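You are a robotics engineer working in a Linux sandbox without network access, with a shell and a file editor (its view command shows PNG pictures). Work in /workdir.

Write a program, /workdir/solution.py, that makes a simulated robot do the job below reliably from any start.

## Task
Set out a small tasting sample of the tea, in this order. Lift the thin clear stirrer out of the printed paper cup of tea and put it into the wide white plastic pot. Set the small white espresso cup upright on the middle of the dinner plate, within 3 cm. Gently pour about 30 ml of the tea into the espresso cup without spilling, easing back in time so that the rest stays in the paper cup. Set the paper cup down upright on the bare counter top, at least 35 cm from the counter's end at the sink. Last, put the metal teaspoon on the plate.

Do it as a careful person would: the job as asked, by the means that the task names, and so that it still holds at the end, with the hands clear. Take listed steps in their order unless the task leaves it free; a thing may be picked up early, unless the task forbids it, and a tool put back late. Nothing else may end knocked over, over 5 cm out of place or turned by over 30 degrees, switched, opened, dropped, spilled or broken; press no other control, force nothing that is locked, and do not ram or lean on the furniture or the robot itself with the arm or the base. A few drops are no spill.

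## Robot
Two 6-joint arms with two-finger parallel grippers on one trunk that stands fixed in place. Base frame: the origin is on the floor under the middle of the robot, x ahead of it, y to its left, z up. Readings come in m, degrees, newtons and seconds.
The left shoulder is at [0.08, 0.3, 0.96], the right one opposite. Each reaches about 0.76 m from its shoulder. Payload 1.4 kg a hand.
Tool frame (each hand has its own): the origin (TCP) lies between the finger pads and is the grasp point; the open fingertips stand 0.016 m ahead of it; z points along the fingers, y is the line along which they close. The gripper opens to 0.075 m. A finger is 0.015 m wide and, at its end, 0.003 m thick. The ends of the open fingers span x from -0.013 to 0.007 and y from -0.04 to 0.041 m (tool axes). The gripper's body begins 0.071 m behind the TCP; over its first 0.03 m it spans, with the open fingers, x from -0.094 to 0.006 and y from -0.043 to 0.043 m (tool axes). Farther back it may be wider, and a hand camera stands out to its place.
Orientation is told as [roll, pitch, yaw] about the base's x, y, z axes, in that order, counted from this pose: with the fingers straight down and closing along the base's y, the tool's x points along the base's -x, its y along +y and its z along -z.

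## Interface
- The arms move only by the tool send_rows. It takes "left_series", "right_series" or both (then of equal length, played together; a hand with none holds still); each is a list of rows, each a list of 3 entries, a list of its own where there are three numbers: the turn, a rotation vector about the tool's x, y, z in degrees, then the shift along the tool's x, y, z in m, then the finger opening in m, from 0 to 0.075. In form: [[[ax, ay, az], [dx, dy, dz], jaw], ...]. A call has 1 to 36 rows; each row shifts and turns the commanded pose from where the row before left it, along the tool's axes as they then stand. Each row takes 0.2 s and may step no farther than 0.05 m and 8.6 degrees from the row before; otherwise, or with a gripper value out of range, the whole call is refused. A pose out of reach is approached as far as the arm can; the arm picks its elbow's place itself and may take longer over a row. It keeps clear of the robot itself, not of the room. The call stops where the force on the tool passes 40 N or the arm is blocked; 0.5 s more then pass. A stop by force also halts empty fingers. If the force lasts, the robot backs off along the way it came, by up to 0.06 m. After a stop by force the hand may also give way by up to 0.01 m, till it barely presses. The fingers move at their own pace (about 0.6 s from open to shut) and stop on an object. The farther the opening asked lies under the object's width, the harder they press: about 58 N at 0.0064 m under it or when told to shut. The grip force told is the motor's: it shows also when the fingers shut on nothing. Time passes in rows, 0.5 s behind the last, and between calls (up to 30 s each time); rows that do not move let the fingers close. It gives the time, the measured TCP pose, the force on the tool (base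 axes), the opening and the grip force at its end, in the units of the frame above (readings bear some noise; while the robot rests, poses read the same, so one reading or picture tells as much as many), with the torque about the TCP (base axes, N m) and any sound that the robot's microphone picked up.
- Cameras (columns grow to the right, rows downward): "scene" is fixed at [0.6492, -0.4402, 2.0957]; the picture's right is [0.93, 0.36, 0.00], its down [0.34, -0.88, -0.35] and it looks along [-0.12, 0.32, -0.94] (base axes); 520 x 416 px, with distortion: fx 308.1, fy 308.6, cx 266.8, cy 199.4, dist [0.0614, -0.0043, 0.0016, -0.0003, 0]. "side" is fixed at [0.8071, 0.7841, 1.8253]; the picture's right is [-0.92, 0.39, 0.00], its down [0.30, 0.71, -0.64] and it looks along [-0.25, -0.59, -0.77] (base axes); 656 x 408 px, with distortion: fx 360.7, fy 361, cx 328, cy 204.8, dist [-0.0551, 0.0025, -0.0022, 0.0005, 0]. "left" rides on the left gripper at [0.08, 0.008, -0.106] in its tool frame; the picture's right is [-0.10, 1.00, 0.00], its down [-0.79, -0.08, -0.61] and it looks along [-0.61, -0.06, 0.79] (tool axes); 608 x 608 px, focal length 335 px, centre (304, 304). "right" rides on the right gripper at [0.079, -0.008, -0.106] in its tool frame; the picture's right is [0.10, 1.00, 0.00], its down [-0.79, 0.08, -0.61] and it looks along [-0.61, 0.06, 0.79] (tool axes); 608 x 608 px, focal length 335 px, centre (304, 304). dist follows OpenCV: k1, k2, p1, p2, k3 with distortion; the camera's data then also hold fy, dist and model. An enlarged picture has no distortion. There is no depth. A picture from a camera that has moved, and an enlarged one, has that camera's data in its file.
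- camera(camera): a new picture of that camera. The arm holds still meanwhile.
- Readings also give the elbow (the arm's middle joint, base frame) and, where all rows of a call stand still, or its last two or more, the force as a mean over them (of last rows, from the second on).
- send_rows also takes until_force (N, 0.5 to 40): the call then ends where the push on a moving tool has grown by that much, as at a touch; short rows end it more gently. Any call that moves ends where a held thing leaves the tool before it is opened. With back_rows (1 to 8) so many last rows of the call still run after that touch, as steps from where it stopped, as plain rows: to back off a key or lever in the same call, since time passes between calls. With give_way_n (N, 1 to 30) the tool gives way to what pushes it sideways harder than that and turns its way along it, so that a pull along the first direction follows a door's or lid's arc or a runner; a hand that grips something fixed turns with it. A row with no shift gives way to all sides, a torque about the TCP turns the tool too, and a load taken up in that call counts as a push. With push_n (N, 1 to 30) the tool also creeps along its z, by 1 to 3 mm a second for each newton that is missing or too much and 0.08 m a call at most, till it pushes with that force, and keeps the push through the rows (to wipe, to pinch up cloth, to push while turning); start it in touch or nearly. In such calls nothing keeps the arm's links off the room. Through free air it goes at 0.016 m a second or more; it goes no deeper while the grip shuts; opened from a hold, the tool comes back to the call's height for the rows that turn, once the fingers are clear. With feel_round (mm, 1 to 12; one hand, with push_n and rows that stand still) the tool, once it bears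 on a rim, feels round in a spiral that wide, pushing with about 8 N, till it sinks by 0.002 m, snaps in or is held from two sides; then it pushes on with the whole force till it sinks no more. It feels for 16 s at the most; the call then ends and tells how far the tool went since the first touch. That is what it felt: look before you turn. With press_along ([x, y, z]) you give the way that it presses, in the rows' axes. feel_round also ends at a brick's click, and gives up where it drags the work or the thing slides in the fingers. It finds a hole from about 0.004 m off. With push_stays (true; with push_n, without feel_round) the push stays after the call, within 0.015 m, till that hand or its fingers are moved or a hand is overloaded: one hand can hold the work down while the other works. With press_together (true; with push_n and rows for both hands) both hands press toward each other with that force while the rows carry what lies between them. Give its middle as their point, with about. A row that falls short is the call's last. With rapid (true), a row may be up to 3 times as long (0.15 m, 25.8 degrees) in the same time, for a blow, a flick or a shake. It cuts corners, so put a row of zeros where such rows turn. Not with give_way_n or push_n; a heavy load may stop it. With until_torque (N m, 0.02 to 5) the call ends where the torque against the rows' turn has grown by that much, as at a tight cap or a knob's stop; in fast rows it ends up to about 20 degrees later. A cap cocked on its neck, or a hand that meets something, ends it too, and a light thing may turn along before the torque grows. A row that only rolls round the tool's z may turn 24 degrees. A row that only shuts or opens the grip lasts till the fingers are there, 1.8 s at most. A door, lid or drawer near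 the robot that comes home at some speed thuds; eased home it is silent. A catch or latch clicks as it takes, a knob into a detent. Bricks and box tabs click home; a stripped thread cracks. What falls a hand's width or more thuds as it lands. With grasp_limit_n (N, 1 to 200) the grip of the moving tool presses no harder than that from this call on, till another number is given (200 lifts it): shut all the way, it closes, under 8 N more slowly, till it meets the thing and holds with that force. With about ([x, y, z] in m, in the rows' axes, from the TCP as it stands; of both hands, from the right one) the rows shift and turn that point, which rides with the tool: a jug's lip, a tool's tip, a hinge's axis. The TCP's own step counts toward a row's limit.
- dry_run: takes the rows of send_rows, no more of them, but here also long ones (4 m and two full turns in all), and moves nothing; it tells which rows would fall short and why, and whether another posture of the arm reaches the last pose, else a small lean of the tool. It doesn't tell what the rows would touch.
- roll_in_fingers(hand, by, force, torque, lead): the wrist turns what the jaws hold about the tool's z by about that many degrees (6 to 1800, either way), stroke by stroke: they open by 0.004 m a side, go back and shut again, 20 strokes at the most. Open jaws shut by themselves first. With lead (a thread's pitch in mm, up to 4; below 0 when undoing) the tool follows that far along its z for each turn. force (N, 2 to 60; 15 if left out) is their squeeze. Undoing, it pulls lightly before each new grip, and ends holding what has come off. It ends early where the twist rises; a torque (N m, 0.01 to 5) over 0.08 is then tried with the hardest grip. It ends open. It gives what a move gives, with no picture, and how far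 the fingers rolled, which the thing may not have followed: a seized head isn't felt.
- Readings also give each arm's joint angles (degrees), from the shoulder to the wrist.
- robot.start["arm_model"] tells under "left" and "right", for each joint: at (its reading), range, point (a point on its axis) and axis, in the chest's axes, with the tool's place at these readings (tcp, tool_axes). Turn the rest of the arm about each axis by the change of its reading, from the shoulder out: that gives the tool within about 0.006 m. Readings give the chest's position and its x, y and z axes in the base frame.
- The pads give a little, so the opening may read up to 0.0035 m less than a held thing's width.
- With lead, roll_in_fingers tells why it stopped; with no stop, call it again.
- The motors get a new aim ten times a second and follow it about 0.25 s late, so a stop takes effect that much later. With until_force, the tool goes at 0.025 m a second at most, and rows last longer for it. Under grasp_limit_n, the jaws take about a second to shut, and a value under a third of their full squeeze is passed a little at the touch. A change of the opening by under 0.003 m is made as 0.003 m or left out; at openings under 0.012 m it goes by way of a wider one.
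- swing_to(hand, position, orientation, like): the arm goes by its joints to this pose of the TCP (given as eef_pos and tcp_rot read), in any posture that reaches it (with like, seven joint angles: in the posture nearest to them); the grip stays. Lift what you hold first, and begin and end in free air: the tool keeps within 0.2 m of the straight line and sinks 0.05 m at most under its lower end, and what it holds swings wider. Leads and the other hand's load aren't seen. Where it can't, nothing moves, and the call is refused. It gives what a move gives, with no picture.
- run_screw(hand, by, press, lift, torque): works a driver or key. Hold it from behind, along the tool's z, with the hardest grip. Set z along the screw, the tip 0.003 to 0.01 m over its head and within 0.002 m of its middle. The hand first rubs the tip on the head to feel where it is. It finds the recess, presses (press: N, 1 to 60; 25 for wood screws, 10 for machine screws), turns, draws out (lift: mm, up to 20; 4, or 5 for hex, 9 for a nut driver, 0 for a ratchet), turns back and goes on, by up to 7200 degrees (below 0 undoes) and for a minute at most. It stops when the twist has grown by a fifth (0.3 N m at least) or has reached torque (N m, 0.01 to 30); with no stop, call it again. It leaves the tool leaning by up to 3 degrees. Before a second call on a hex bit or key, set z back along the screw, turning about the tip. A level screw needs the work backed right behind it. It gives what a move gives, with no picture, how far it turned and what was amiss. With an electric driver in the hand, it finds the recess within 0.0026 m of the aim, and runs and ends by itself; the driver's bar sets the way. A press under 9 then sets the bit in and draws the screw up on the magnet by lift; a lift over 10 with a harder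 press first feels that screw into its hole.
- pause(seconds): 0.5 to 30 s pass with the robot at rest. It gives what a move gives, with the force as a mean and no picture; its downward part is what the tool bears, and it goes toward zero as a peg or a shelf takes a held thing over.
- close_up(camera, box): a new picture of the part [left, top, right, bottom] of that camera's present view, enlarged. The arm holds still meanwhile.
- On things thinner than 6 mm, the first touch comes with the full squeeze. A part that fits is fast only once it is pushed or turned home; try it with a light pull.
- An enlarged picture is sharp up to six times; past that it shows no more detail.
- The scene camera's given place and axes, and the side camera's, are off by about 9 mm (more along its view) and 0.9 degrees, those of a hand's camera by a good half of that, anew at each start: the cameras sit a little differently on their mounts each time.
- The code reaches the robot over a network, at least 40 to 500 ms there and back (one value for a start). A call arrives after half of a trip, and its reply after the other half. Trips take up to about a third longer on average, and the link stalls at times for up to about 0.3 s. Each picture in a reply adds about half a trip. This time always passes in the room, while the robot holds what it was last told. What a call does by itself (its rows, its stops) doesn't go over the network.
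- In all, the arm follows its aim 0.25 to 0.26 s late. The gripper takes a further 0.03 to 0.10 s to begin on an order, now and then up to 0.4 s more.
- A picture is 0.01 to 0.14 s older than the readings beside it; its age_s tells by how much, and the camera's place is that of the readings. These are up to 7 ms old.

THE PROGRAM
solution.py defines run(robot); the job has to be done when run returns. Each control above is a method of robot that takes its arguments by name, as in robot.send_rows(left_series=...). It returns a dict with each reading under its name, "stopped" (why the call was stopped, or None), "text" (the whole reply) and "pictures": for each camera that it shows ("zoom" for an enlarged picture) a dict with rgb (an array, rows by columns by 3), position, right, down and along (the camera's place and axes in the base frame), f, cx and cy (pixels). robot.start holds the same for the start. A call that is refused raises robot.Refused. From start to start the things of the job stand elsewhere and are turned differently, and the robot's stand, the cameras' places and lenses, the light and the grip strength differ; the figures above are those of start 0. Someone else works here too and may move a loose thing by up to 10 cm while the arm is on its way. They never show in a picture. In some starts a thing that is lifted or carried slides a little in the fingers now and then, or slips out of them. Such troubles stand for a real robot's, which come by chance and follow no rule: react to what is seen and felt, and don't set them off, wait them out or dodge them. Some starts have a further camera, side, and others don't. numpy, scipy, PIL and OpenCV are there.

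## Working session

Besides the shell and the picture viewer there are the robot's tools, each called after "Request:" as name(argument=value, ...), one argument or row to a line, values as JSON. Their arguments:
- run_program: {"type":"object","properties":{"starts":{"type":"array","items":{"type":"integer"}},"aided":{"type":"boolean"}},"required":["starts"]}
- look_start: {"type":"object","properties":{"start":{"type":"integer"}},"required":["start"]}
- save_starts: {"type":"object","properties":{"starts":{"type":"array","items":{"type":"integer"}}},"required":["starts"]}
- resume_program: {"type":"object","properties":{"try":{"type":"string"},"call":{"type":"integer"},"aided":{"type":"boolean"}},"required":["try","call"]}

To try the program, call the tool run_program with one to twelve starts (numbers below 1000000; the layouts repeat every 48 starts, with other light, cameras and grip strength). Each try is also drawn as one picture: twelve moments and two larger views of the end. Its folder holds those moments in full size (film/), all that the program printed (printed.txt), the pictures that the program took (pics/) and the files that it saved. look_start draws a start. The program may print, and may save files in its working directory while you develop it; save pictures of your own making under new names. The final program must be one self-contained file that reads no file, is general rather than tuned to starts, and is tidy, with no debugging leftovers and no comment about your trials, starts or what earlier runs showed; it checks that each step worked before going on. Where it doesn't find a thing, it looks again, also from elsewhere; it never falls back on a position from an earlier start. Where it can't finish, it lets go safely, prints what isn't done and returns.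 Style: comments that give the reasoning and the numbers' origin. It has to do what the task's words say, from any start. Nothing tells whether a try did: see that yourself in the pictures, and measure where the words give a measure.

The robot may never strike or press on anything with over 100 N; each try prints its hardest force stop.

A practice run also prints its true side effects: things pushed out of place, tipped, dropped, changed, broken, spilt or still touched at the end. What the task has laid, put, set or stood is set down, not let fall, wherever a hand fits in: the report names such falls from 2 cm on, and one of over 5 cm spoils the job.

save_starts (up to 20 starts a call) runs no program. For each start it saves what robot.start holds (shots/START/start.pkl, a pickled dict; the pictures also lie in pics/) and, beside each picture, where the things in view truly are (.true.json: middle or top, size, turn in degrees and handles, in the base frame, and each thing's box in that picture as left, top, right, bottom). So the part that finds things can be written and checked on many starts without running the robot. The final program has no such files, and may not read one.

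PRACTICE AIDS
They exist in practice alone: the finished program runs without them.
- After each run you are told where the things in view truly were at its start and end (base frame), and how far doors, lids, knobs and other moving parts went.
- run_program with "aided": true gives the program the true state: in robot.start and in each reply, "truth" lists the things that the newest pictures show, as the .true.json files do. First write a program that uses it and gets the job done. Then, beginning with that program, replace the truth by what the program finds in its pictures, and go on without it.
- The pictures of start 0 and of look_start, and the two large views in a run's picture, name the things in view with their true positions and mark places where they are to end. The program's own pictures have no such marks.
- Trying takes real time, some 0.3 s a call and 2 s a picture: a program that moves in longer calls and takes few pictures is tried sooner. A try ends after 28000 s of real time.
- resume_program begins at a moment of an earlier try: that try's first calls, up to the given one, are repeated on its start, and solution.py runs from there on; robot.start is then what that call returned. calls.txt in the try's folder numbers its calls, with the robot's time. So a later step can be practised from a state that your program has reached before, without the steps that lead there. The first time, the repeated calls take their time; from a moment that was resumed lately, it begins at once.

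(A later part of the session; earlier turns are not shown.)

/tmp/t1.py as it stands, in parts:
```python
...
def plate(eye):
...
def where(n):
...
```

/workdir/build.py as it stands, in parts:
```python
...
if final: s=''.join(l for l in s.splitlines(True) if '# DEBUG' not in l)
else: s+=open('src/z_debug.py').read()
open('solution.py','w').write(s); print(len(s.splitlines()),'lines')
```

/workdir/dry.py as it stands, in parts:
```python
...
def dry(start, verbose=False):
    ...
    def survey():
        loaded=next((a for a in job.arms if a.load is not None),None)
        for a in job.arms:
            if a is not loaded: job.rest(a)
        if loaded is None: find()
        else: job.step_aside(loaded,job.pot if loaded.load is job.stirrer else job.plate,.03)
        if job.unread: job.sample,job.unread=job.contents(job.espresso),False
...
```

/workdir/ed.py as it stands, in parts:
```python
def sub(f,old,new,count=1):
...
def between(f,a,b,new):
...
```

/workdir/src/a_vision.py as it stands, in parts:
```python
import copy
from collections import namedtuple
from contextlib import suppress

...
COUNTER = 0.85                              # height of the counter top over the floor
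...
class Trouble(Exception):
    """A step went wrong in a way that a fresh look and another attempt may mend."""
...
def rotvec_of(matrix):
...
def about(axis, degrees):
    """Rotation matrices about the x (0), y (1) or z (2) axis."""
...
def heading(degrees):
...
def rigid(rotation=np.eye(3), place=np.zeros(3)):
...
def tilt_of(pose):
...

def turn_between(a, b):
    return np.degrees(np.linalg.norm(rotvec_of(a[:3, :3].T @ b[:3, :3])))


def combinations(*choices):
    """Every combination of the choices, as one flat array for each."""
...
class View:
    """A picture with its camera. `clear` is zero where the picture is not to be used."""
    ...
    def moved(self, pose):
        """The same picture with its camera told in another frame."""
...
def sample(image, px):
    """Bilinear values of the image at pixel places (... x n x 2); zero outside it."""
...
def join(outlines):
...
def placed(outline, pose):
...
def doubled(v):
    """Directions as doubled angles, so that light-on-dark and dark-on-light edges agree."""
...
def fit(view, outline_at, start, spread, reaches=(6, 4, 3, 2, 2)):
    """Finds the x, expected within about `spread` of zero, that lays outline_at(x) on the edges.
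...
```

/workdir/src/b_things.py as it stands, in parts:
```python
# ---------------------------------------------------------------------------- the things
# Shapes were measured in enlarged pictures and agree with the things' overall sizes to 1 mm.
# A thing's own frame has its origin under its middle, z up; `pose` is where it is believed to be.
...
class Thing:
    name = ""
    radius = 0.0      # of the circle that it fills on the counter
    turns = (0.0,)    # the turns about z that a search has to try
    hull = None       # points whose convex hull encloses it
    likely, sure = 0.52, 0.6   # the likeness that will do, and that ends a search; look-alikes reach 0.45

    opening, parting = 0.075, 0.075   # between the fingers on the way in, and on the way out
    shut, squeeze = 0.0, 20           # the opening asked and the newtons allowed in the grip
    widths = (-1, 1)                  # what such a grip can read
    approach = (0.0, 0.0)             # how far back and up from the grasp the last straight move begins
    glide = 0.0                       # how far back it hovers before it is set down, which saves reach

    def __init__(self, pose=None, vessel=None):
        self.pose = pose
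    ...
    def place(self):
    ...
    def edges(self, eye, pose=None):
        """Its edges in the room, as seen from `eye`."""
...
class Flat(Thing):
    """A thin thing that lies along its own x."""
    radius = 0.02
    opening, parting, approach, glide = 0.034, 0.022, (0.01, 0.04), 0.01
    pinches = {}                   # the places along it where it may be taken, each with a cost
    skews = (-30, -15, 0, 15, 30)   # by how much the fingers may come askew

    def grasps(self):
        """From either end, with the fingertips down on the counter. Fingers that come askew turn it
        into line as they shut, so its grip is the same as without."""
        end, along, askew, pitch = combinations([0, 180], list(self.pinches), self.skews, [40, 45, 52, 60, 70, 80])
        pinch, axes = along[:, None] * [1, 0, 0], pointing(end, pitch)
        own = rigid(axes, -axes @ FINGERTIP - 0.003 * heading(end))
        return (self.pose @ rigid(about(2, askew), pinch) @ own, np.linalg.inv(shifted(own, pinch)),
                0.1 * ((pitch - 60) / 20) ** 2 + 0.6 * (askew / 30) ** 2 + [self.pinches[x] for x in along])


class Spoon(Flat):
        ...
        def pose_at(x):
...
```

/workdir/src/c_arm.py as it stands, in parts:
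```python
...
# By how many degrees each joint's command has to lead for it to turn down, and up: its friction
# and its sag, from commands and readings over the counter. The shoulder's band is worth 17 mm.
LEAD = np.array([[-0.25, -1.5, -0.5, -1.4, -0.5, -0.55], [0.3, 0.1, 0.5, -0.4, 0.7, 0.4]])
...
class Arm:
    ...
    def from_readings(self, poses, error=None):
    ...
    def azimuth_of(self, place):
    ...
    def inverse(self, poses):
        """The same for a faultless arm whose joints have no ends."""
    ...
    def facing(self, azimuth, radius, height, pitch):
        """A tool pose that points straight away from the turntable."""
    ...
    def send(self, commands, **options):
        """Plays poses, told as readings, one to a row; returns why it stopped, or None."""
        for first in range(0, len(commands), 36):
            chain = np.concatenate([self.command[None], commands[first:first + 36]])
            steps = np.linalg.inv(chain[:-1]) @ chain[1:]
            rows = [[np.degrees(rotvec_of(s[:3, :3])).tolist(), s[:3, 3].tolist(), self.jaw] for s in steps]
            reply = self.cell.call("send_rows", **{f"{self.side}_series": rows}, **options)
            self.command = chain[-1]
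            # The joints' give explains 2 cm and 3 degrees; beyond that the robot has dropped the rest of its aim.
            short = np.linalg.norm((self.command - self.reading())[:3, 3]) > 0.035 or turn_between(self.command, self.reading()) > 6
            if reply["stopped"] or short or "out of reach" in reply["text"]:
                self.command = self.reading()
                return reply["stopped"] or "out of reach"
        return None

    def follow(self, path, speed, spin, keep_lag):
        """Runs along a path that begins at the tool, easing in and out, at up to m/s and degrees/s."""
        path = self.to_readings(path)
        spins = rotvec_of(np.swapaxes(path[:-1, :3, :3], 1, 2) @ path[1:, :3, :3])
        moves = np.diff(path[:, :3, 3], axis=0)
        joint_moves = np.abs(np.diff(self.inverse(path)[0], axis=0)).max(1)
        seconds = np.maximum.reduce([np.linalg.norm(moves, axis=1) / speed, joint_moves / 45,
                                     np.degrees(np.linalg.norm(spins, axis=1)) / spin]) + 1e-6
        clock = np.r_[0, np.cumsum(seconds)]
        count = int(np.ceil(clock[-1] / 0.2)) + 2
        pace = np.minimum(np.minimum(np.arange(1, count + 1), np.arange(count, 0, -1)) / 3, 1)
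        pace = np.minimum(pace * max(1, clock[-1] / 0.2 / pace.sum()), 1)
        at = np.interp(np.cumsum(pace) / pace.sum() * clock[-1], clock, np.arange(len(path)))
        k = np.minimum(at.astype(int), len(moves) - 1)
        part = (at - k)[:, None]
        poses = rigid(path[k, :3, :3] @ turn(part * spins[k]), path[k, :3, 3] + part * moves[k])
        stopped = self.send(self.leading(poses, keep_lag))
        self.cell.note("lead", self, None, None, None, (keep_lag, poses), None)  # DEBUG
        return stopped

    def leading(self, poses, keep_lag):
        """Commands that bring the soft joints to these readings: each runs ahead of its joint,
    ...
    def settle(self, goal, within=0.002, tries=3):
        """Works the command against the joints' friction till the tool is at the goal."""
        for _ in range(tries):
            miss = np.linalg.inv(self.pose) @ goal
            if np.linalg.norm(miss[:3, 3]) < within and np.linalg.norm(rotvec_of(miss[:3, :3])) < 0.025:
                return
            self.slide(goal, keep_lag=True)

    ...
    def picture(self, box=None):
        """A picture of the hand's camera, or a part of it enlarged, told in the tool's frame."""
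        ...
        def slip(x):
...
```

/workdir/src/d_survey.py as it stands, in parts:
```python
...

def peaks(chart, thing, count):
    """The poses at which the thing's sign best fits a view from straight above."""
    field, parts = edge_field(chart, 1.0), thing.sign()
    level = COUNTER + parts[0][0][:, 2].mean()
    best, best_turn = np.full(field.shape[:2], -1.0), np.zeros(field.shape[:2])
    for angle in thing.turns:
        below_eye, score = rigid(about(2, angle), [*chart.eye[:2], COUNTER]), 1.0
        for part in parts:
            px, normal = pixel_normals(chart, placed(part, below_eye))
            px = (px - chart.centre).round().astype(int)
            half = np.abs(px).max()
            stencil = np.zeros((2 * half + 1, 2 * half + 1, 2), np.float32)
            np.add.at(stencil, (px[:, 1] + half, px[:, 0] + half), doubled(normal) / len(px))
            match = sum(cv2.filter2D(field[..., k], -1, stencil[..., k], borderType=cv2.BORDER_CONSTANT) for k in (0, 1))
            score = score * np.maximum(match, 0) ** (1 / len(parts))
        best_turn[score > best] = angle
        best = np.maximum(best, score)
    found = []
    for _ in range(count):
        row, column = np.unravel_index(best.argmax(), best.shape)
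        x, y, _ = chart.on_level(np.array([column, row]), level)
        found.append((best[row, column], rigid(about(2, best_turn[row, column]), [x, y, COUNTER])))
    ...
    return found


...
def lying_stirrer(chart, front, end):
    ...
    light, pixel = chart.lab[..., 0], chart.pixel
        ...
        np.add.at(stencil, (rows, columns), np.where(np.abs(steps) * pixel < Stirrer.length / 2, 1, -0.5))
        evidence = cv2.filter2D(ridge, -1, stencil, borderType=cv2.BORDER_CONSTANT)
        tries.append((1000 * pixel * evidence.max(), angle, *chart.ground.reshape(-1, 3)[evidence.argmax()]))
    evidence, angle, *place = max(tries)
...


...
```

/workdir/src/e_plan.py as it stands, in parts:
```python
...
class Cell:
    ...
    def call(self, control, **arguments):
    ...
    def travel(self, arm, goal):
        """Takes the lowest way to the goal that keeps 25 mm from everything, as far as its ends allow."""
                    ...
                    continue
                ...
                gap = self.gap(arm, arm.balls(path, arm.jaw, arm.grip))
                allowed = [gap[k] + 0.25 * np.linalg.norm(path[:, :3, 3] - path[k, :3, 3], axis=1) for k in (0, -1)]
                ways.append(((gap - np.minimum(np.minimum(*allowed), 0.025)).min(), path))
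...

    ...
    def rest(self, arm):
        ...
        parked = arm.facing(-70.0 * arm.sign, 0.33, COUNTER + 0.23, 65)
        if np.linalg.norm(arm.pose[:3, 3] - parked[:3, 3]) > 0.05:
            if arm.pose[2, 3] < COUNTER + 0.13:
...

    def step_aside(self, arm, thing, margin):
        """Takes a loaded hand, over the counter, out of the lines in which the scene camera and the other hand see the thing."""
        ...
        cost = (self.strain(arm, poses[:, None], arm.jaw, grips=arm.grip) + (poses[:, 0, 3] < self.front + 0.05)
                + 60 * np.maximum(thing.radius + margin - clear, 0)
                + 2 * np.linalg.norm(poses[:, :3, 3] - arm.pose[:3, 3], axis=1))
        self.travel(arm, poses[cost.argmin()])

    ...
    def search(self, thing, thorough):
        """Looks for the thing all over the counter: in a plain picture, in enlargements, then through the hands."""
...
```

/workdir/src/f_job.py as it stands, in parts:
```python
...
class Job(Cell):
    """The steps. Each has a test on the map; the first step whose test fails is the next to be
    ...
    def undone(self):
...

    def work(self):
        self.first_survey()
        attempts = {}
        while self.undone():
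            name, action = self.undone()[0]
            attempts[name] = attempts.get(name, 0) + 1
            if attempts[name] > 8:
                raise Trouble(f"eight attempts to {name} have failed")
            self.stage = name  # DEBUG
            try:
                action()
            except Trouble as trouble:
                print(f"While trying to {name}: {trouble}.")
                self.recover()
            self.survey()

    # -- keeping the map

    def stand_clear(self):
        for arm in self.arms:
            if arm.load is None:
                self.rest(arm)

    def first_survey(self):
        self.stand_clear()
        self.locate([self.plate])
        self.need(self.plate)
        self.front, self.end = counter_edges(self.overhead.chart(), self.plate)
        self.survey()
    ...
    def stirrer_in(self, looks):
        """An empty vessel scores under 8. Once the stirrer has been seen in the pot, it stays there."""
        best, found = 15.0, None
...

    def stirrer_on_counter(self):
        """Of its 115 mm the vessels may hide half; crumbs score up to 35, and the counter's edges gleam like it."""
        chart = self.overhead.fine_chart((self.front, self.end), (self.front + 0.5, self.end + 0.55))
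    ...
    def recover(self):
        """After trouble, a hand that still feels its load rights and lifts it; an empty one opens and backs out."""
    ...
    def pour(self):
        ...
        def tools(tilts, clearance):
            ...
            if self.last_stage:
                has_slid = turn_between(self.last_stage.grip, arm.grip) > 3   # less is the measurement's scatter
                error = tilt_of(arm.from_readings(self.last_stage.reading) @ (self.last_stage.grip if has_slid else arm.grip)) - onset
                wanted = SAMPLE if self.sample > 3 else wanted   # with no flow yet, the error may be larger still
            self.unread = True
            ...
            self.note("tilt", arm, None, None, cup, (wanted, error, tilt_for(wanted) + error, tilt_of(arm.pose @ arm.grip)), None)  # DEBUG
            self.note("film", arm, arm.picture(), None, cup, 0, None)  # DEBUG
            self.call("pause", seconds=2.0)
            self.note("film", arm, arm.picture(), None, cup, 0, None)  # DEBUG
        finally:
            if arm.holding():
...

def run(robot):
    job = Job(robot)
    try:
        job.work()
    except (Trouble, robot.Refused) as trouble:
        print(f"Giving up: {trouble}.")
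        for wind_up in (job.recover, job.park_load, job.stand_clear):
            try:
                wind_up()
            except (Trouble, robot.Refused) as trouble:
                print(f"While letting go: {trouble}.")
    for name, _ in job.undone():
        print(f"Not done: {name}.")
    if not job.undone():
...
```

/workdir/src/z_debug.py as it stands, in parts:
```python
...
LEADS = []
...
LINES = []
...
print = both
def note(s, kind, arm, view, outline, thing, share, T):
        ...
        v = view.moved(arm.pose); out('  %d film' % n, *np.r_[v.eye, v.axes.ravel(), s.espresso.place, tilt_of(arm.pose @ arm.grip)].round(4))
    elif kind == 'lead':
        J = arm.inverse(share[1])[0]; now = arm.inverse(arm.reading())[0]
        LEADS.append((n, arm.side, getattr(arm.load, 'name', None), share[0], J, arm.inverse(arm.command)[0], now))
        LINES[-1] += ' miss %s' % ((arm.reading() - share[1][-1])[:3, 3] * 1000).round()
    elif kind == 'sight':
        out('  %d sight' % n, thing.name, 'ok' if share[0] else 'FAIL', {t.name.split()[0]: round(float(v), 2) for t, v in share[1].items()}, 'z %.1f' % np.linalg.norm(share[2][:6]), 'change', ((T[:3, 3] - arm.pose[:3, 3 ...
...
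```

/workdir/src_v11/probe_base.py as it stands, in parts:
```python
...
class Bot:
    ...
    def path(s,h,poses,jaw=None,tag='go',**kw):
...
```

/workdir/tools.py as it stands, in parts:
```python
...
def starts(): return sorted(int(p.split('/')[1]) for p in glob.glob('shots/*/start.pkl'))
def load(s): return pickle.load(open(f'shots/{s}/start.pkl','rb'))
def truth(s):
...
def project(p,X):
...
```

```bash
cd /workdir && cat tools.py | head -50; cat > t.py <<'E'
import tools, numpy as np, solution as S
for s in tools.starts():
    st=tools.load(s); v=S.View(st['pictures']['scene']); T=tools.truth(s)
    out=[]
    for n,r in (('dinner plate',.12),('plastic pot',.045),('paper cup',.035),('espresso cup',.04),('teaspoon',.07)):
        if n not in T: out.append('?'); continue
        t=T[n]; p=np.array(t.get('centre',t.get('top')))
        px=v.project(p); m=np.minimum(px,v.size-px).min()/v.focal[0]*np.linalg.norm(p-v.eye)-r
        out.append('%.2f'%m)
    print(s,v.size,v.focal[0].round(),v.eye.round(2),'el %.0f'%np.degrees(np.arcsin(-v.axes[2,2])),'side' in st['pictures'],*out)
E
python t.py
```

```text
import pickle, json, glob, os, numpy as np, cv2
def starts(): return sorted(int(p.split('/')[1]) for p in glob.glob('shots/*/start.pkl'))
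def load(s): return pickle.load(open(f'shots/{s}/start.pkl','rb'))
def truth(s):
    T={}
    for f in glob.glob(f'shots/{s}/pics/*.true.json'):
        for t in json.load(open(f))['things']: T.setdefault(t['name'],t)
    if 'deli pot' in T: T['plastic pot']=T['deli pot']
    if 'drink stirrer' in T: T['stirrer']=T['drink stirrer']
    return T
def montage(ims,out,cols=3,w=None,labels=None):
    ims=[cv2.imread(i) if isinstance(i,str) else i for i in ims]
    ims=[cv2.cvtColor(i,cv2.COLOR_GRAY2BGR) if i.ndim==2 else i for i in ims]
    if w: ims=[cv2.resize(i,(w,int(i.shape[0]*w/i.shape[1])),interpolation=cv2.INTER_AREA if i.shape[1]>w else cv2.INTER_CUBIC) for i in ims]
    H=max(i.shape[0] for i in ims);W=max(i.shape[1] for i in ims)
    rows=(len(ims)+cols-1)//cols; M=np.zeros((rows*H,cols*W,3),np.uint8)
    for k,i in enumerate(ims):
        i=np.ascontiguousarray(i).copy()
        if labels: cv2.putText(i,str(labels[k]),(3,16),0,.55,(0,255,0),2)
        M[k//cols*H:k//cols*H+i.shape[0],k%cols*W:k%cols*W+i.shape[1]]=i
    cv2.imwrite(out,M)
from scipy.spatial.transform import Rotation as Rot
R0=np.diag([-1.,1,-1])
def pose(r,h): return np.array(r[h+'_eef_pos']), Rot.from_euler('xyz',r[h+'_tcp_rot'],degrees=True).as_matrix()@R0
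def project(p,X):
    X=np.atleast_2d(X)-p['position']; x=X@p['right']; y=X@p['down']; z=X@p['along']; x=x/z;y=y/z
    if 'dist' in p:
        k1,k2,p1,p2,k3=p['dist']; r2=x*x+y*y; k=1+k1*r2+k2*r2**2+k3*r2**3
        x,y=x*k+2*p1*x*y+p2*(r2+2*x*x), y*k+p1*(r2+2*y*y)+2*p2*x*y
    return np.c_[p['f']*x+p['cx'],p.get('fy',p['f'])*y+p['cy']]
def circ(c,r,z,n=72):
    a=np.linspace(0,2*np.pi,n,endpoint=False); return np.c_[c[0]+r*np.cos(a),c[1]+r*np.sin(a),np.full(n,z)]
def dots(im,uv,col=(0,255,0),r=1):
    for u in uv:
        if np.all(np.abs(u)<5000): cv2.circle(im,(int(round(u[0]*16)),int(round(u[1]*16))),int(r*16),col,-1,cv2.LINE_AA,4)
0 [520 416] 308.0 [ 0.65 -0.44  2.1 ] el 70 True 0.47 0.25 0.34 0.63 0.23
1 [520 416] 388.0 [0.32 0.16 2.18] el 77 True 0.39 0.27 0.44 0.54 0.34
3 [520 416] 314.0 [ 0.84 -0.3   2.11] el 73 True 0.55 0.26 0.50 0.73 0.42
4 [520 416] 322.0 [ 0.65 -0.07  1.88] el 79 True 0.44 0.22 0.42 0.56 0.44
5 [520 416] 266.0 [ 0.51 -0.29  2.15] el 75 True 0.71 0.29 0.48 0.71 0.36
6 [520 416] 368.0 [0.28 0.04 2.18] el 78 True 0.51 0.28 0.32 0.57 0.22
7 [520 416] 569.0 [ 0.53 -0.07  2.02] el 76 True 0.07 0.23 0.36 0.30 0.26
8 [520 416] 358.0 [ 0.31 -0.32  2.13] el 70 True 0.54 0.37 0.31 0.40 0.16
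9 [520 416] 371.0 [0.04 0.07 2.11] el 68 True 0.53 0.33 0.32 0.54 0.18
10 [520 416] 310.0 [0.66 0.43 2.12] el 73 True 0.56 0.40 0.38 0.53 0.31
11 [520 416] 359.0 [0.19 0.26 2.16] el 73 True 0.53 0.48 0.55 0.53 0.31
12 [520 416] 277.0 [0.61 0.03 2.21] el 87 True 0.67 0.47 0.56 0.77 0.54
13 [520 416] 366.0 [0.63 0.07 2.19] el 84 True 0.42 0.29 0.40 0.60 0.34
14 [520 416] 369.0 [ 0.21 -0.07  2.15] el 72 True 0.52 0.20 0.35 0.53 0.35
15 [520 416] 272.0 [ 0.53 -0.32  2.14] el 76 True 0.57 0.31 0.46 0.80 0.35
16 [520 416] 309.0 [ 0.53 -0.17  2.18] el 83 True 0.62 0.33 0.35 0.38 0.22
17 [520 416] 374.0 [0.32 0.25 2.16] el 78 True 0.36 0.22 0.30 0.50 0.34
18 [520 416] 373.0 [0.05 0.03 2.12] el 67 True 0.48 0.26 0.35 0.48 0.19
19 [520 416] 464.0 [0.56 0.21 1.92] el 81 True 0.12 0.24 0.35 0.37 0.23
20 [520 416] 380.0 [0.89 0.28 2.13] el 70 True 0.44 0.27 0.39 0.59 0.43
21 [520 416] 347.0 [0.46 0.18 2.22] el 86 True 0.35 0.20 0.34 0.59 0.35
22 [520 416] 338.0 [0.83 0.11 2.15] el 72 True 0.56 0.31 0.51 0.69 0.51
23 [520 416] 385.0 [ 0.87 -0.02  2.17] el 76 True 0.38 0.36 0.40 0.57 0.19
24 [520 416] 290.0 [ 0.53 -0.11  2.21] el 85 True 0.57 0.32 0.51 0.81 0.46
25 [520 416] 306.0 [ 0.59 -0.37  2.15] el 71 True 0.55 0.26 0.39 0.58 0.38
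26 [520 416] 382.0 [ 0.85 -0.06  2.13] el 77 True 0.44 0.27 0.34 0.51 0.33
27 [520 416] 314.0 [0.57 0.12 2.21] el 83 True 0.71 0.53 0.59 0.56 0.47
28 [520 416] 569.0 [ 0.41 -0.03  2.23] el 83 True 0.11 0.34 0.43 0.37 0.35
29 [520 416] 285.0 [ 0.6  -0.07  2.22] el 82 True 0.59 0.31 0.56 0.73 0.61
30 [520 416] 510.0 [0.23 0.02 1.98] el 74 True 0.27 0.11 0.25 0.34 0.18
31 [520 416] 369.0 [0.17 0.15 2.16] el 77 True 0.47 0.24 0.32 0.43 0.21
32 [520 416] 494.0 [ 0.41 -0.22  1.82] el 71 True 0.18 0.13 0.23 0.34 0.05
33 [520 416] 395.0 [0.58 0.15 2.21] el 85 True 0.44 0.31 0.35 0.42 0.31
34 [520 416] 366.0 [ 0.33 -0.    2.19] el 81 True 0.47 0.22 0.35 0.50 0.21
35 [520 416] 399.0 [0.4  0.12 2.2 ] el 82 True 0.31 0.18 0.33 0.56 0.37
36 [520 416] 502.0 [ 0.31 -0.2   2.04] el 81 True 0.13 0.16 0.32 0.31 0.31
37 [520 416] 362.0 [ 0.29 -0.44  2.11] el 70 True 0.57 0.19 0.32 0.31 0.15
38 [520 416] 569.0 [ 0.63 -0.16  2.04] el 85 True 0.12 0.21 0.32 0.31 0.23
39 [520 416] 349.0 [0.92 0.02 2.11] el 71 True 0.48 0.28 0.41 0.68 0.35
40 [520 416] 358.0 [0.33 0.1  2.17] el 79 True 0.49 0.45 0.42 0.61 0.29
41 [520 416] 363.0 [0.53 0.1  2.19] el 88 True 0.42 0.29 0.34 0.50 0.23
42 [520 416] 334.0 [0.39 0.01 2.17] el 83 True 0.54 0.29 0.44 0.49 0.32
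43 [520 416] 360.0 [0.55 0.14 2.21] el 86 True 0.54 0.29 0.43 0.54 0.30
44 [520 416] 354.0 [ 0.45 -0.1   2.21] el 81 True 0.56 0.41 0.42 0.44 0.15
45 [520 416] 373.0 [0.55 0.11 2.19] el 86 True 0.50 0.33 0.42 0.46 0.28
47 [520 416] 358.0 [0.1  0.09 2.12] el 71 True 0.52 0.35 0.35 0.50 0.19
48 [520 416] 360.0 [0.7  0.08 2.17] el 80 True 0.45 0.33 0.38 0.62 0.24
49 [520 416] 266.0 [ 0.53 -0.1   2.2 ] el 86 True 0.73 0.43 0.54 0.73 0.53
51 [520 416] 308.0 [ 0.82 -0.31  2.11] el 74 True 0.57 0.27 0.50 0.75 0.42
52 [520 416] 472.0 [0.66 0.18 1.86] el 80 True 0.08 0.18 0.35 0.36 0.11
53 [520 416] 352.0 [0.68 0.11 2.18] el 79 True 0.48 0.27 0.44 0.64 0.34
54 [520 416] 390.0 [0.64 0.13 2.19] el 82 True 0.44 0.27 0.38 0.55 0.36
55 [520 416] 410.0 [0.31 0.05 1.99] el 77 True 0.38 0.14 0.30 0.49 0.35
56 [520 416] 380.0 [ 0.28 -0.3   2.13] el 69 True 0.48 0.35 0.28 0.34 0.14
57 [520 416] 369.0 [0.11 0.08 2.13] el 72 True 0.53 0.32 0.32 0.55 0.19
59 [520 416] 343.0 [0.61 0.07 2.19] el 80 True 0.41 0.32 0.45 0.60 0.32
```

```bash
cd /workdir && rm -rf src_bak_026 && cp -r src src_bak_026 && grep -n '.\{121,\}' src/[a-g]_*.py | grep -v DEBUG | cut -c1-200; python -m pyflakes --version; python -m pylint --version; python -m pycodestyle --version; grep -n DEBUG src/[a-g]_*.py | wc -l
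```

```text
src/b_things.py:252:        pose = pose_at(fit(view, lambda x: placed(join(parts), pose_at(x)), np.zeros(3), [0.003, 0.003, 2], (3, 2, 2)).x)
src/c_arm.py:199:            short = np.linalg.norm((self.command - self.reading())[:3, 3]) > 0.035 or turn_between(self.command, self.reading()) > 6
src/c_arm.py:234:            rows = max(np.linalg.norm((command - commands[-1])[:3, 3]) / 0.049, turn_between(command, commands[-1]) / 8.5)
src/c_arm.py:302:        """The camera sits up to 1 cm beside its given place and 2 cm before or behind it; the fingers in its picture tell."""
src/c_arm.py:377:            slides = np.stack(combinations(np.arange(-12, 13) * 0.0015, np.arange(-2, 3) * 0.002, np.arange(-5, 6) * 0.003), 1)
src/d_survey.py:18:            match = sum(cv2.filter2D(field[..., k], -1, stencil[..., k], borderType=cv2.BORDER_CONSTANT) for k in (0, 1))
src/d_survey.py:117:            edges = np.minimum(*((sample(field, px + side * normal) * doubled(normal)).sum(-1) for side in (half, -half)))
src/e_plan.py:48:        floor = COUNTER + np.interp(self.end - y, [0.02, 0.05, 0.13, 0.17], [0, 0.06, 0.06, 0.17]) * (x + r > self.front)
src/e_plan.py:169:        """Takes a loaded hand, over the counter, out of the lines in which the scene camera and the other hand see the thing."""
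src/e_plan.py:190:        on_counter = 0.01 < place[0] - self.front < (0.37 if thing is self.spoon else 0.6) and place[1] > self.end + 0.01
src/e_plan.py:232:            self.travel(arm, arm.facing(arm.azimuth_of(np.array([0.55, -side * arm.sign, 0])), 0.33, COUNTER + 0.27, 62))
src/f_job.py:85:            goals = {self.stirrer: [self.pot], self.espresso: [self.plate]}.get(loaded.load, [self.plate, self.espresso])
src/f_job.py:378:                error = tilt_of(arm.from_readings(self.last_stage.reading) @ (self.last_stage.grip if has_slid else arm.grip)) - onset
src/f_job.py:419:        poses = rigid(about(2, angle), self.plate.place + beside[:, None] * heading(angle + 90) + along[:, None] * heading(angle))
21
python3.13: No module named pyflakes
python3.13: No module named pylint
python3.13: No module named pycodestyle
```

```bash
cd /workdir && cat > t.py <<'E'
from ed import *
sub('a_vision.py','''import copy
from collections import namedtuple
''','''"""Sets out a tasting sample of tea: stirrer into the pot, espresso cup onto the plate, 30 ml poured,
paper cup set aside, teaspoon onto the plate.

Seeing    Each thing is a small model whose edges are laid on a picture; the share of them that is
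          found tells whether it is there. The scene camera makes a map of the counter from these.
Reaching  The arms' readings are degrees off, so before a hand meets a thing, its own camera lays the
          map on its picture and learns how the arm truly lies. That also shows if the thing has moved.
Planning  A grasp is chosen together with what has to follow from it, for reach and for clearance.
Pouring   The tea's level and the cup's shape give the tilt. It is poured in stages, and after each
          the other hand's camera reads how much has arrived.
Checking  The map is renewed after every attempt, and the first step that it shows undone comes next.
"""
import copy
from collections import Counter, namedtuple
''')
sub('b_things.py','''# Shapes were measured in enlarged pictures and agree with the things' overall sizes to 1 mm.''','''# The shapes are taken from enlarged pictures of the things and are good to 1 mm.''')
sub('b_things.py','''    likely, sure = 0.52, 0.6   # the likeness that will do, and that ends a search; look-alikes reach 0.45
''','''
    # The likeness that will do, and that ends a search. Clutter can mimic nearly half of a thing's edges.
    likely, sure = 0.52, 0.6
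''')
sub('b_things.py','''    pinches = {}                   # the places''','''    pinches = {}                    # the places''')
sub('b_things.py','''        pose = pose_at(fit(view, lambda x: placed(join(parts), pose_at(x)), np.zeros(3), [0.003, 0.003, 2], (3, 2, 2)).x)
''','''        best = fit(view, lambda x: placed(join(parts), pose_at(x)), np.zeros(3), [0.003, 0.003, 2], (3, 2, 2))
        pose = pose_at(best.x)
''')
sub('a_vision.py','''def turn_between(a, b):
''','''def shift_between(a, b):
    return np.linalg.norm(a[..., :3, 3] - b[..., :3, 3], axis=-1)


def turn_between(a, b):
''')
sub('c_arm.py','''        for first in range(0, len(commands), 36):
''','''        for first in range(0, len(commands), 36):   # the most rows that a call takes
''')
sub('c_arm.py','''            short = np.linalg.norm((self.command - self.reading())[:3, 3]) > 0.035 or turn_between(self.command, self.reading()) > 6
            if reply["stopped"] or short or "out of reach" in reply["text"]:
                self.command = self.reading()
''','''            reached = self.reading()
            short = shift_between(self.command, reached) > 0.035 or turn_between(self.command, reached) > 6
            if reply["stopped"] or short or "out of reach" in reply["text"]:
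                self.command = reached
''')
sub('c_arm.py','''            rows = max(np.linalg.norm((command - commands[-1])[:3, 3]) / 0.049, turn_between(command, commands[-1]) / 8.5)
''','''            # A row may step 0.05 m and 8.6 degrees.
            rows = max(shift_between(command, commands[-1]) / 0.049, turn_between(command, commands[-1]) / 8.5)
''')
sub('c_arm.py','''        count = int(np.ceil(clock[-1] / 0.2)) + 2
''','''        count = int(np.ceil(clock[-1] / 0.2)) + 2   # a row takes 0.2 s; the first and last two are slower
''')
sub('c_arm.py','''        stopped = self.send(self.leading(poses, keep_lag))
        self.cell.note("lead", self, None, None, None, (keep_lag, poses), None)  # DEBUG
        return stopped
''','''        return self.send(self.leading(poses, keep_lag))
''')
sub('c_arm.py','''            miss = np.linalg.inv(self.pose) @ goal
            if np.linalg.norm(miss[:3, 3]) < within and np.linalg.norm(rotvec_of(miss[:3, :3])) < 0.025:
''','''            if shift_between(self.pose, goal) < within and turn_between(self.pose, goal) < 1.4:
''')
sub('c_arm.py','''        """The camera sits up to 1 cm beside its given place and 2 cm before or behind it; the fingers in its picture tell."""
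''','''        """The camera sits up to 1 cm beside its given place and 2 cm before or behind it.
        The fingers in its picture tell where."""
''')
sub('c_arm.py','''            slides = np.stack(combinations(np.arange(-12, 13) * 0.0015, np.arange(-2, 3) * 0.002, np.arange(-5, 6) * 0.003), 1)
''','''            slides = np.stack(combinations(range(-12, 13), range(-2, 3), range(-5, 6)), 1) * [0.0015, 0.002, 0.003]
''')
sub('c_arm.py','''# and its sag, from commands and readings over the counter. The shoulder's band is worth 17 mm.''','''# and its sag, as command less reading with the hand over the counter. The shoulder's band is worth 17 mm.''')
sub('d_survey.py','''            match = sum(cv2.filter2D(field[..., k], -1, stencil[..., k], borderType=cv2.BORDER_CONSTANT) for k in (0, 1))
''','''            match = sum(correlate(field[..., k], stencil[..., k]) for k in (0, 1))
''')
sub('d_survey.py','''        evidence = cv2.filter2D(ridge, -1, stencil, borderType=cv2.BORDER_CONSTANT)
''','''        evidence = correlate(ridge, stencil)
''')
sub('d_survey.py','''def peaks(chart''','''def correlate(image, stencil):
    return cv2.filter2D(image, -1, stencil, borderType=cv2.BORDER_CONSTANT)


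def peaks(chart''')
sub('d_survey.py','''            edges = np.minimum(*((sample(field, px + side * normal) * doubled(normal)).sum(-1) for side in (half, -half)))
            evidence = np.maximum(evidence, ((np.maximum(edges, 0) - 0.15) * weight).sum(1))
''','''            edges = [(sample(field, px + side * normal) * doubled(normal)).sum(-1) for side in (half, -half)]
            evidence = np.maximum(evidence, ((np.maximum(np.minimum(*edges), 0) - 0.15) * weight).sum(1))
''')
sub('e_plan.py','''        floor = COUNTER + np.interp(self.end - y, [0.02, 0.05, 0.13, 0.17], [0, 0.06, 0.06, 0.17]) * (x + r > self.front)
''','''        sink = np.interp(self.end - y, [0.02, 0.05, 0.13, 0.17], [0, 0.06, 0.06, 0.17])
        floor = COUNTER + sink * (x + r > self.front)
''')
sub('e_plan.py','''        """Takes a loaded hand, over the counter, out of the lines in which the scene camera and the other hand see the thing."""
''','''        """Takes a loaded hand out of the lines in which the scene camera and the other hand see the thing.
        It stays over the counter, in case its load should slip."""
''')
sub('e_plan.py','''        on_counter = 0.01 < place[0] - self.front < (0.37 if thing is self.spoon else 0.6) and place[1] > self.end + 0.01
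''','''        depth = 0.37 if thing is self.spoon else 0.6   # the print on the boxes at the back can look like a spoon
        on_counter = 0.01 < place[0] - self.front < depth and place[1] > self.end + 0.01
''')
sub('e_plan.py','''            self.travel(arm, arm.facing(arm.azimuth_of(np.array([0.55, -side * arm.sign, 0])), 0.33, COUNTER + 0.27, 62))
''','''            azimuth = arm.azimuth_of(np.array([0.55, -side * arm.sign, 0]))
            self.travel(arm, arm.facing(azimuth, 0.33, COUNTER + 0.27, 62))
''')
sub('e_plan.py','''np.linalg.norm(path[:, :3, 3] - path[k, :3, 3], axis=1) for k''','''shift_between(path, path[k]) for k''')
sub('e_plan.py','''        if np.linalg.norm(arm.pose[:3, 3] - parked[:3, 3]) > 0.05:''','''        if shift_between(arm.pose, parked) > 0.05:''')
sub('e_plan.py','''                + 60 * np.maximum(thing.radius + margin - clear, 0)
                + 2 * np.linalg.norm(poses[:, :3, 3] - arm.pose[:3, 3], axis=1))
''','''                + 60 * np.maximum(thing.radius + 0.03 - clear, 0) + 2 * shift_between(poses, arm.pose))
''')
sub('e_plan.py','''    def step_aside(self, arm, thing, margin):''','''    def step_aside(self, arm, thing):''')
sub('f_job.py','''            goals = {self.stirrer: [self.pot], self.espresso: [self.plate]}.get(loaded.load, [self.plate, self.espresso])
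            self.step_aside(loaded, goals[0], 0.03)
''','''            goals = [self.pot] if loaded.load is self.stirrer else [self.plate, self.espresso]
            goals = [goal for goal in goals if goal is not loaded.load]
            self.step_aside(loaded, goals[0])
''')
sub('f_job.py','''                has_slid = turn_between(self.last_stage.grip, arm.grip) > 3   # less is the measurement's scatter
                error = tilt_of(arm.from_readings(self.last_stage.reading) @ (self.last_stage.grip if has_slid else arm.grip)) - onset
''','''                # The last stage's deepest tilt is where the tea truly begins to run again.
                _, reading, grip = self.last_stage
                has_slid = turn_between(grip, arm.grip) > 3   # less is the measurement's scatter
                error = tilt_of(arm.from_readings(reading) @ (grip if has_slid else arm.grip)) - onset
''')
sub('f_job.py','''        poses = rigid(about(2, angle), self.plate.place + beside[:, None] * heading(angle + 90) + along[:, None] * heading(angle))
''','''        poses = rigid(about(2, angle), self.plate.place) @ rigid(place=np.c_[along, beside, 0 * angle])
''')
sub('f_job.py','''            self.note("film", arm, arm.picture(), None, cup, 0, None)  # DEBUG
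            self.call("pause", seconds=2.0)
            self.note("film", arm, arm.picture(), None, cup, 0, None)  # DEBUG
''','''            self.call("pause", seconds=3.0)   # the stream takes that long to die down
''')
sub('f_job.py','''                self.note("film", arm, arm.picture(), None, cup, 0, None)  # DEBUG
''','')
between('f_job.py','    def work(self):','    # -- keeping the map','''    def work(self):
        self.insist("survey the counter", self.first_survey)
        attempts = Counter()
        while self.undone():
            name, action = self.undone()[0]
            attempts[name] += 1
            if attempts[name] > 8:   # a step may need three, and troubles come on top
                raise Trouble(f"eight attempts to {name} have failed")
            self.attempt(name, action)
            self.insist("look over the counter", self.survey)

    def attempt(self, name, action):
        """Whether the action went through; if not, it says why and makes the hands safe."""
        self.stage = name  # DEBUG
        try:
            action()
            return True
        except (Trouble, self.robot.Refused) as trouble:
            print(f"While trying to {name}: {trouble}.")
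        with suppress(Trouble):
            self.recover()
        return False

    def insist(self, name, action):
        if not any(self.attempt(name, action) for _ in range(3)):
            raise Trouble(f"three attempts to {name} have failed")

''')
sub('f_job.py','''        """An empty vessel scores under 8. Once the stirrer has been seen in the pot, it stays there."""''','''        """Over 15 mm of it have to show, twice what a seam or a glint can mimic.
        Once it has been seen in the pot, it stays there."""''')
sub('f_job.py','''        """Of its 115 mm the vessels may hide half; crumbs score up to 35, and the counter's edges gleam like it."""''','''        """Of its 115 mm the vessels may hide half, while a row of crumbs can mimic a third.
        The counter's edges gleam like it and are left out."""''')
between('f_job.py','def run(robot):',None,'''def run(robot):
    job = Job(robot)
    try:
        job.work()
    except Exception as trouble:   # whatever it was, nothing is to be left in a hand
        print(f"Giving up: {trouble}.")
        for wind_up in (job.recover, job.park_load, job.stand_clear):
            job.attempt("let go safely", wind_up)
    for name, _ in job.undone():
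        print(f"Not done: {name}.")
    if not job.undone():
        print(f"All done; the sample reads {job.sample:.0f} ml.")
''')
sub('f_job.py','''        print(f"Giving up: {trouble}.")
''','''        print(f"Giving up: {trouble}.")
        print(traceback.format_exc())  # DEBUG
''')
sub('z_debug.py',"""    elif kind == 'lead':
        J = arm.inverse(share[1])[0]; now = arm.inverse(arm.reading())[0]
        LEADS.append((n, arm.side, getattr(arm.load, 'name', None), share[0], J, arm.inverse(arm.command)[0], now))
        LINES[-1] += ' miss %s' % ((arm.reading() - share[1][-1])[:3, 3] * 1000).round()
""","")
E
python t.py && sed -i 's/job.pot if loaded.load is job.stirrer else job.plate,.03)/job.pot if loaded.load is job.stirrer else job.plate)/' dry.py && python build.py && grep -n '.\{121,\}' src/[a-g]_*.py | grep -v DEBUG | cut -c1-200; python dry.py 29 | tail -12; grep -n "cls\|OPEN\b" src/[a-g]_*.py | head -0
```

```text
2030 lines
74 t=203.6 r 4 [ 0.6618 -0.2177  0.97  ] [0.194, -44.952, -7.474] F [-0.1, -0.1, 0.8] w 0.022 0.0 
75 t=208.4 r 20 [ 0.173  -0.6101  1.08  ] [-0.0, -25.0, -70.0] F [-0.1, -0.1, 0.8] w 0.075 0.0 
29 ok | sim 208 s, 73 calls, cpu 8 s
     plan stirrer right 0.38 az -38.0 pitch 35.0
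     plan espresso cup right 0.2 az 6.0 pitch 37.0
     29 lookout [  0.44   0.51  -0.39   1.05  52.64 -65.04]
     plan paper cup right 1.01 az -15.0 pitch 30.0
     36 pour [ 70.    57.62  65.75  97.5   70.     0.92  24.3  666.1    0.  ]
     44 lookout [  0.92   0.57  -0.12   1.09  50.91 -97.58]
     46 pour [ 70.    62.14  65.75  97.5   70.     0.9   25.05 666.1    0.  ]
     54 lookout [  0.92   0.57  -0.12   1.09  50.91 -97.58]
     plan teaspoon right 0.98 az 21.0 pitch 45.0
```

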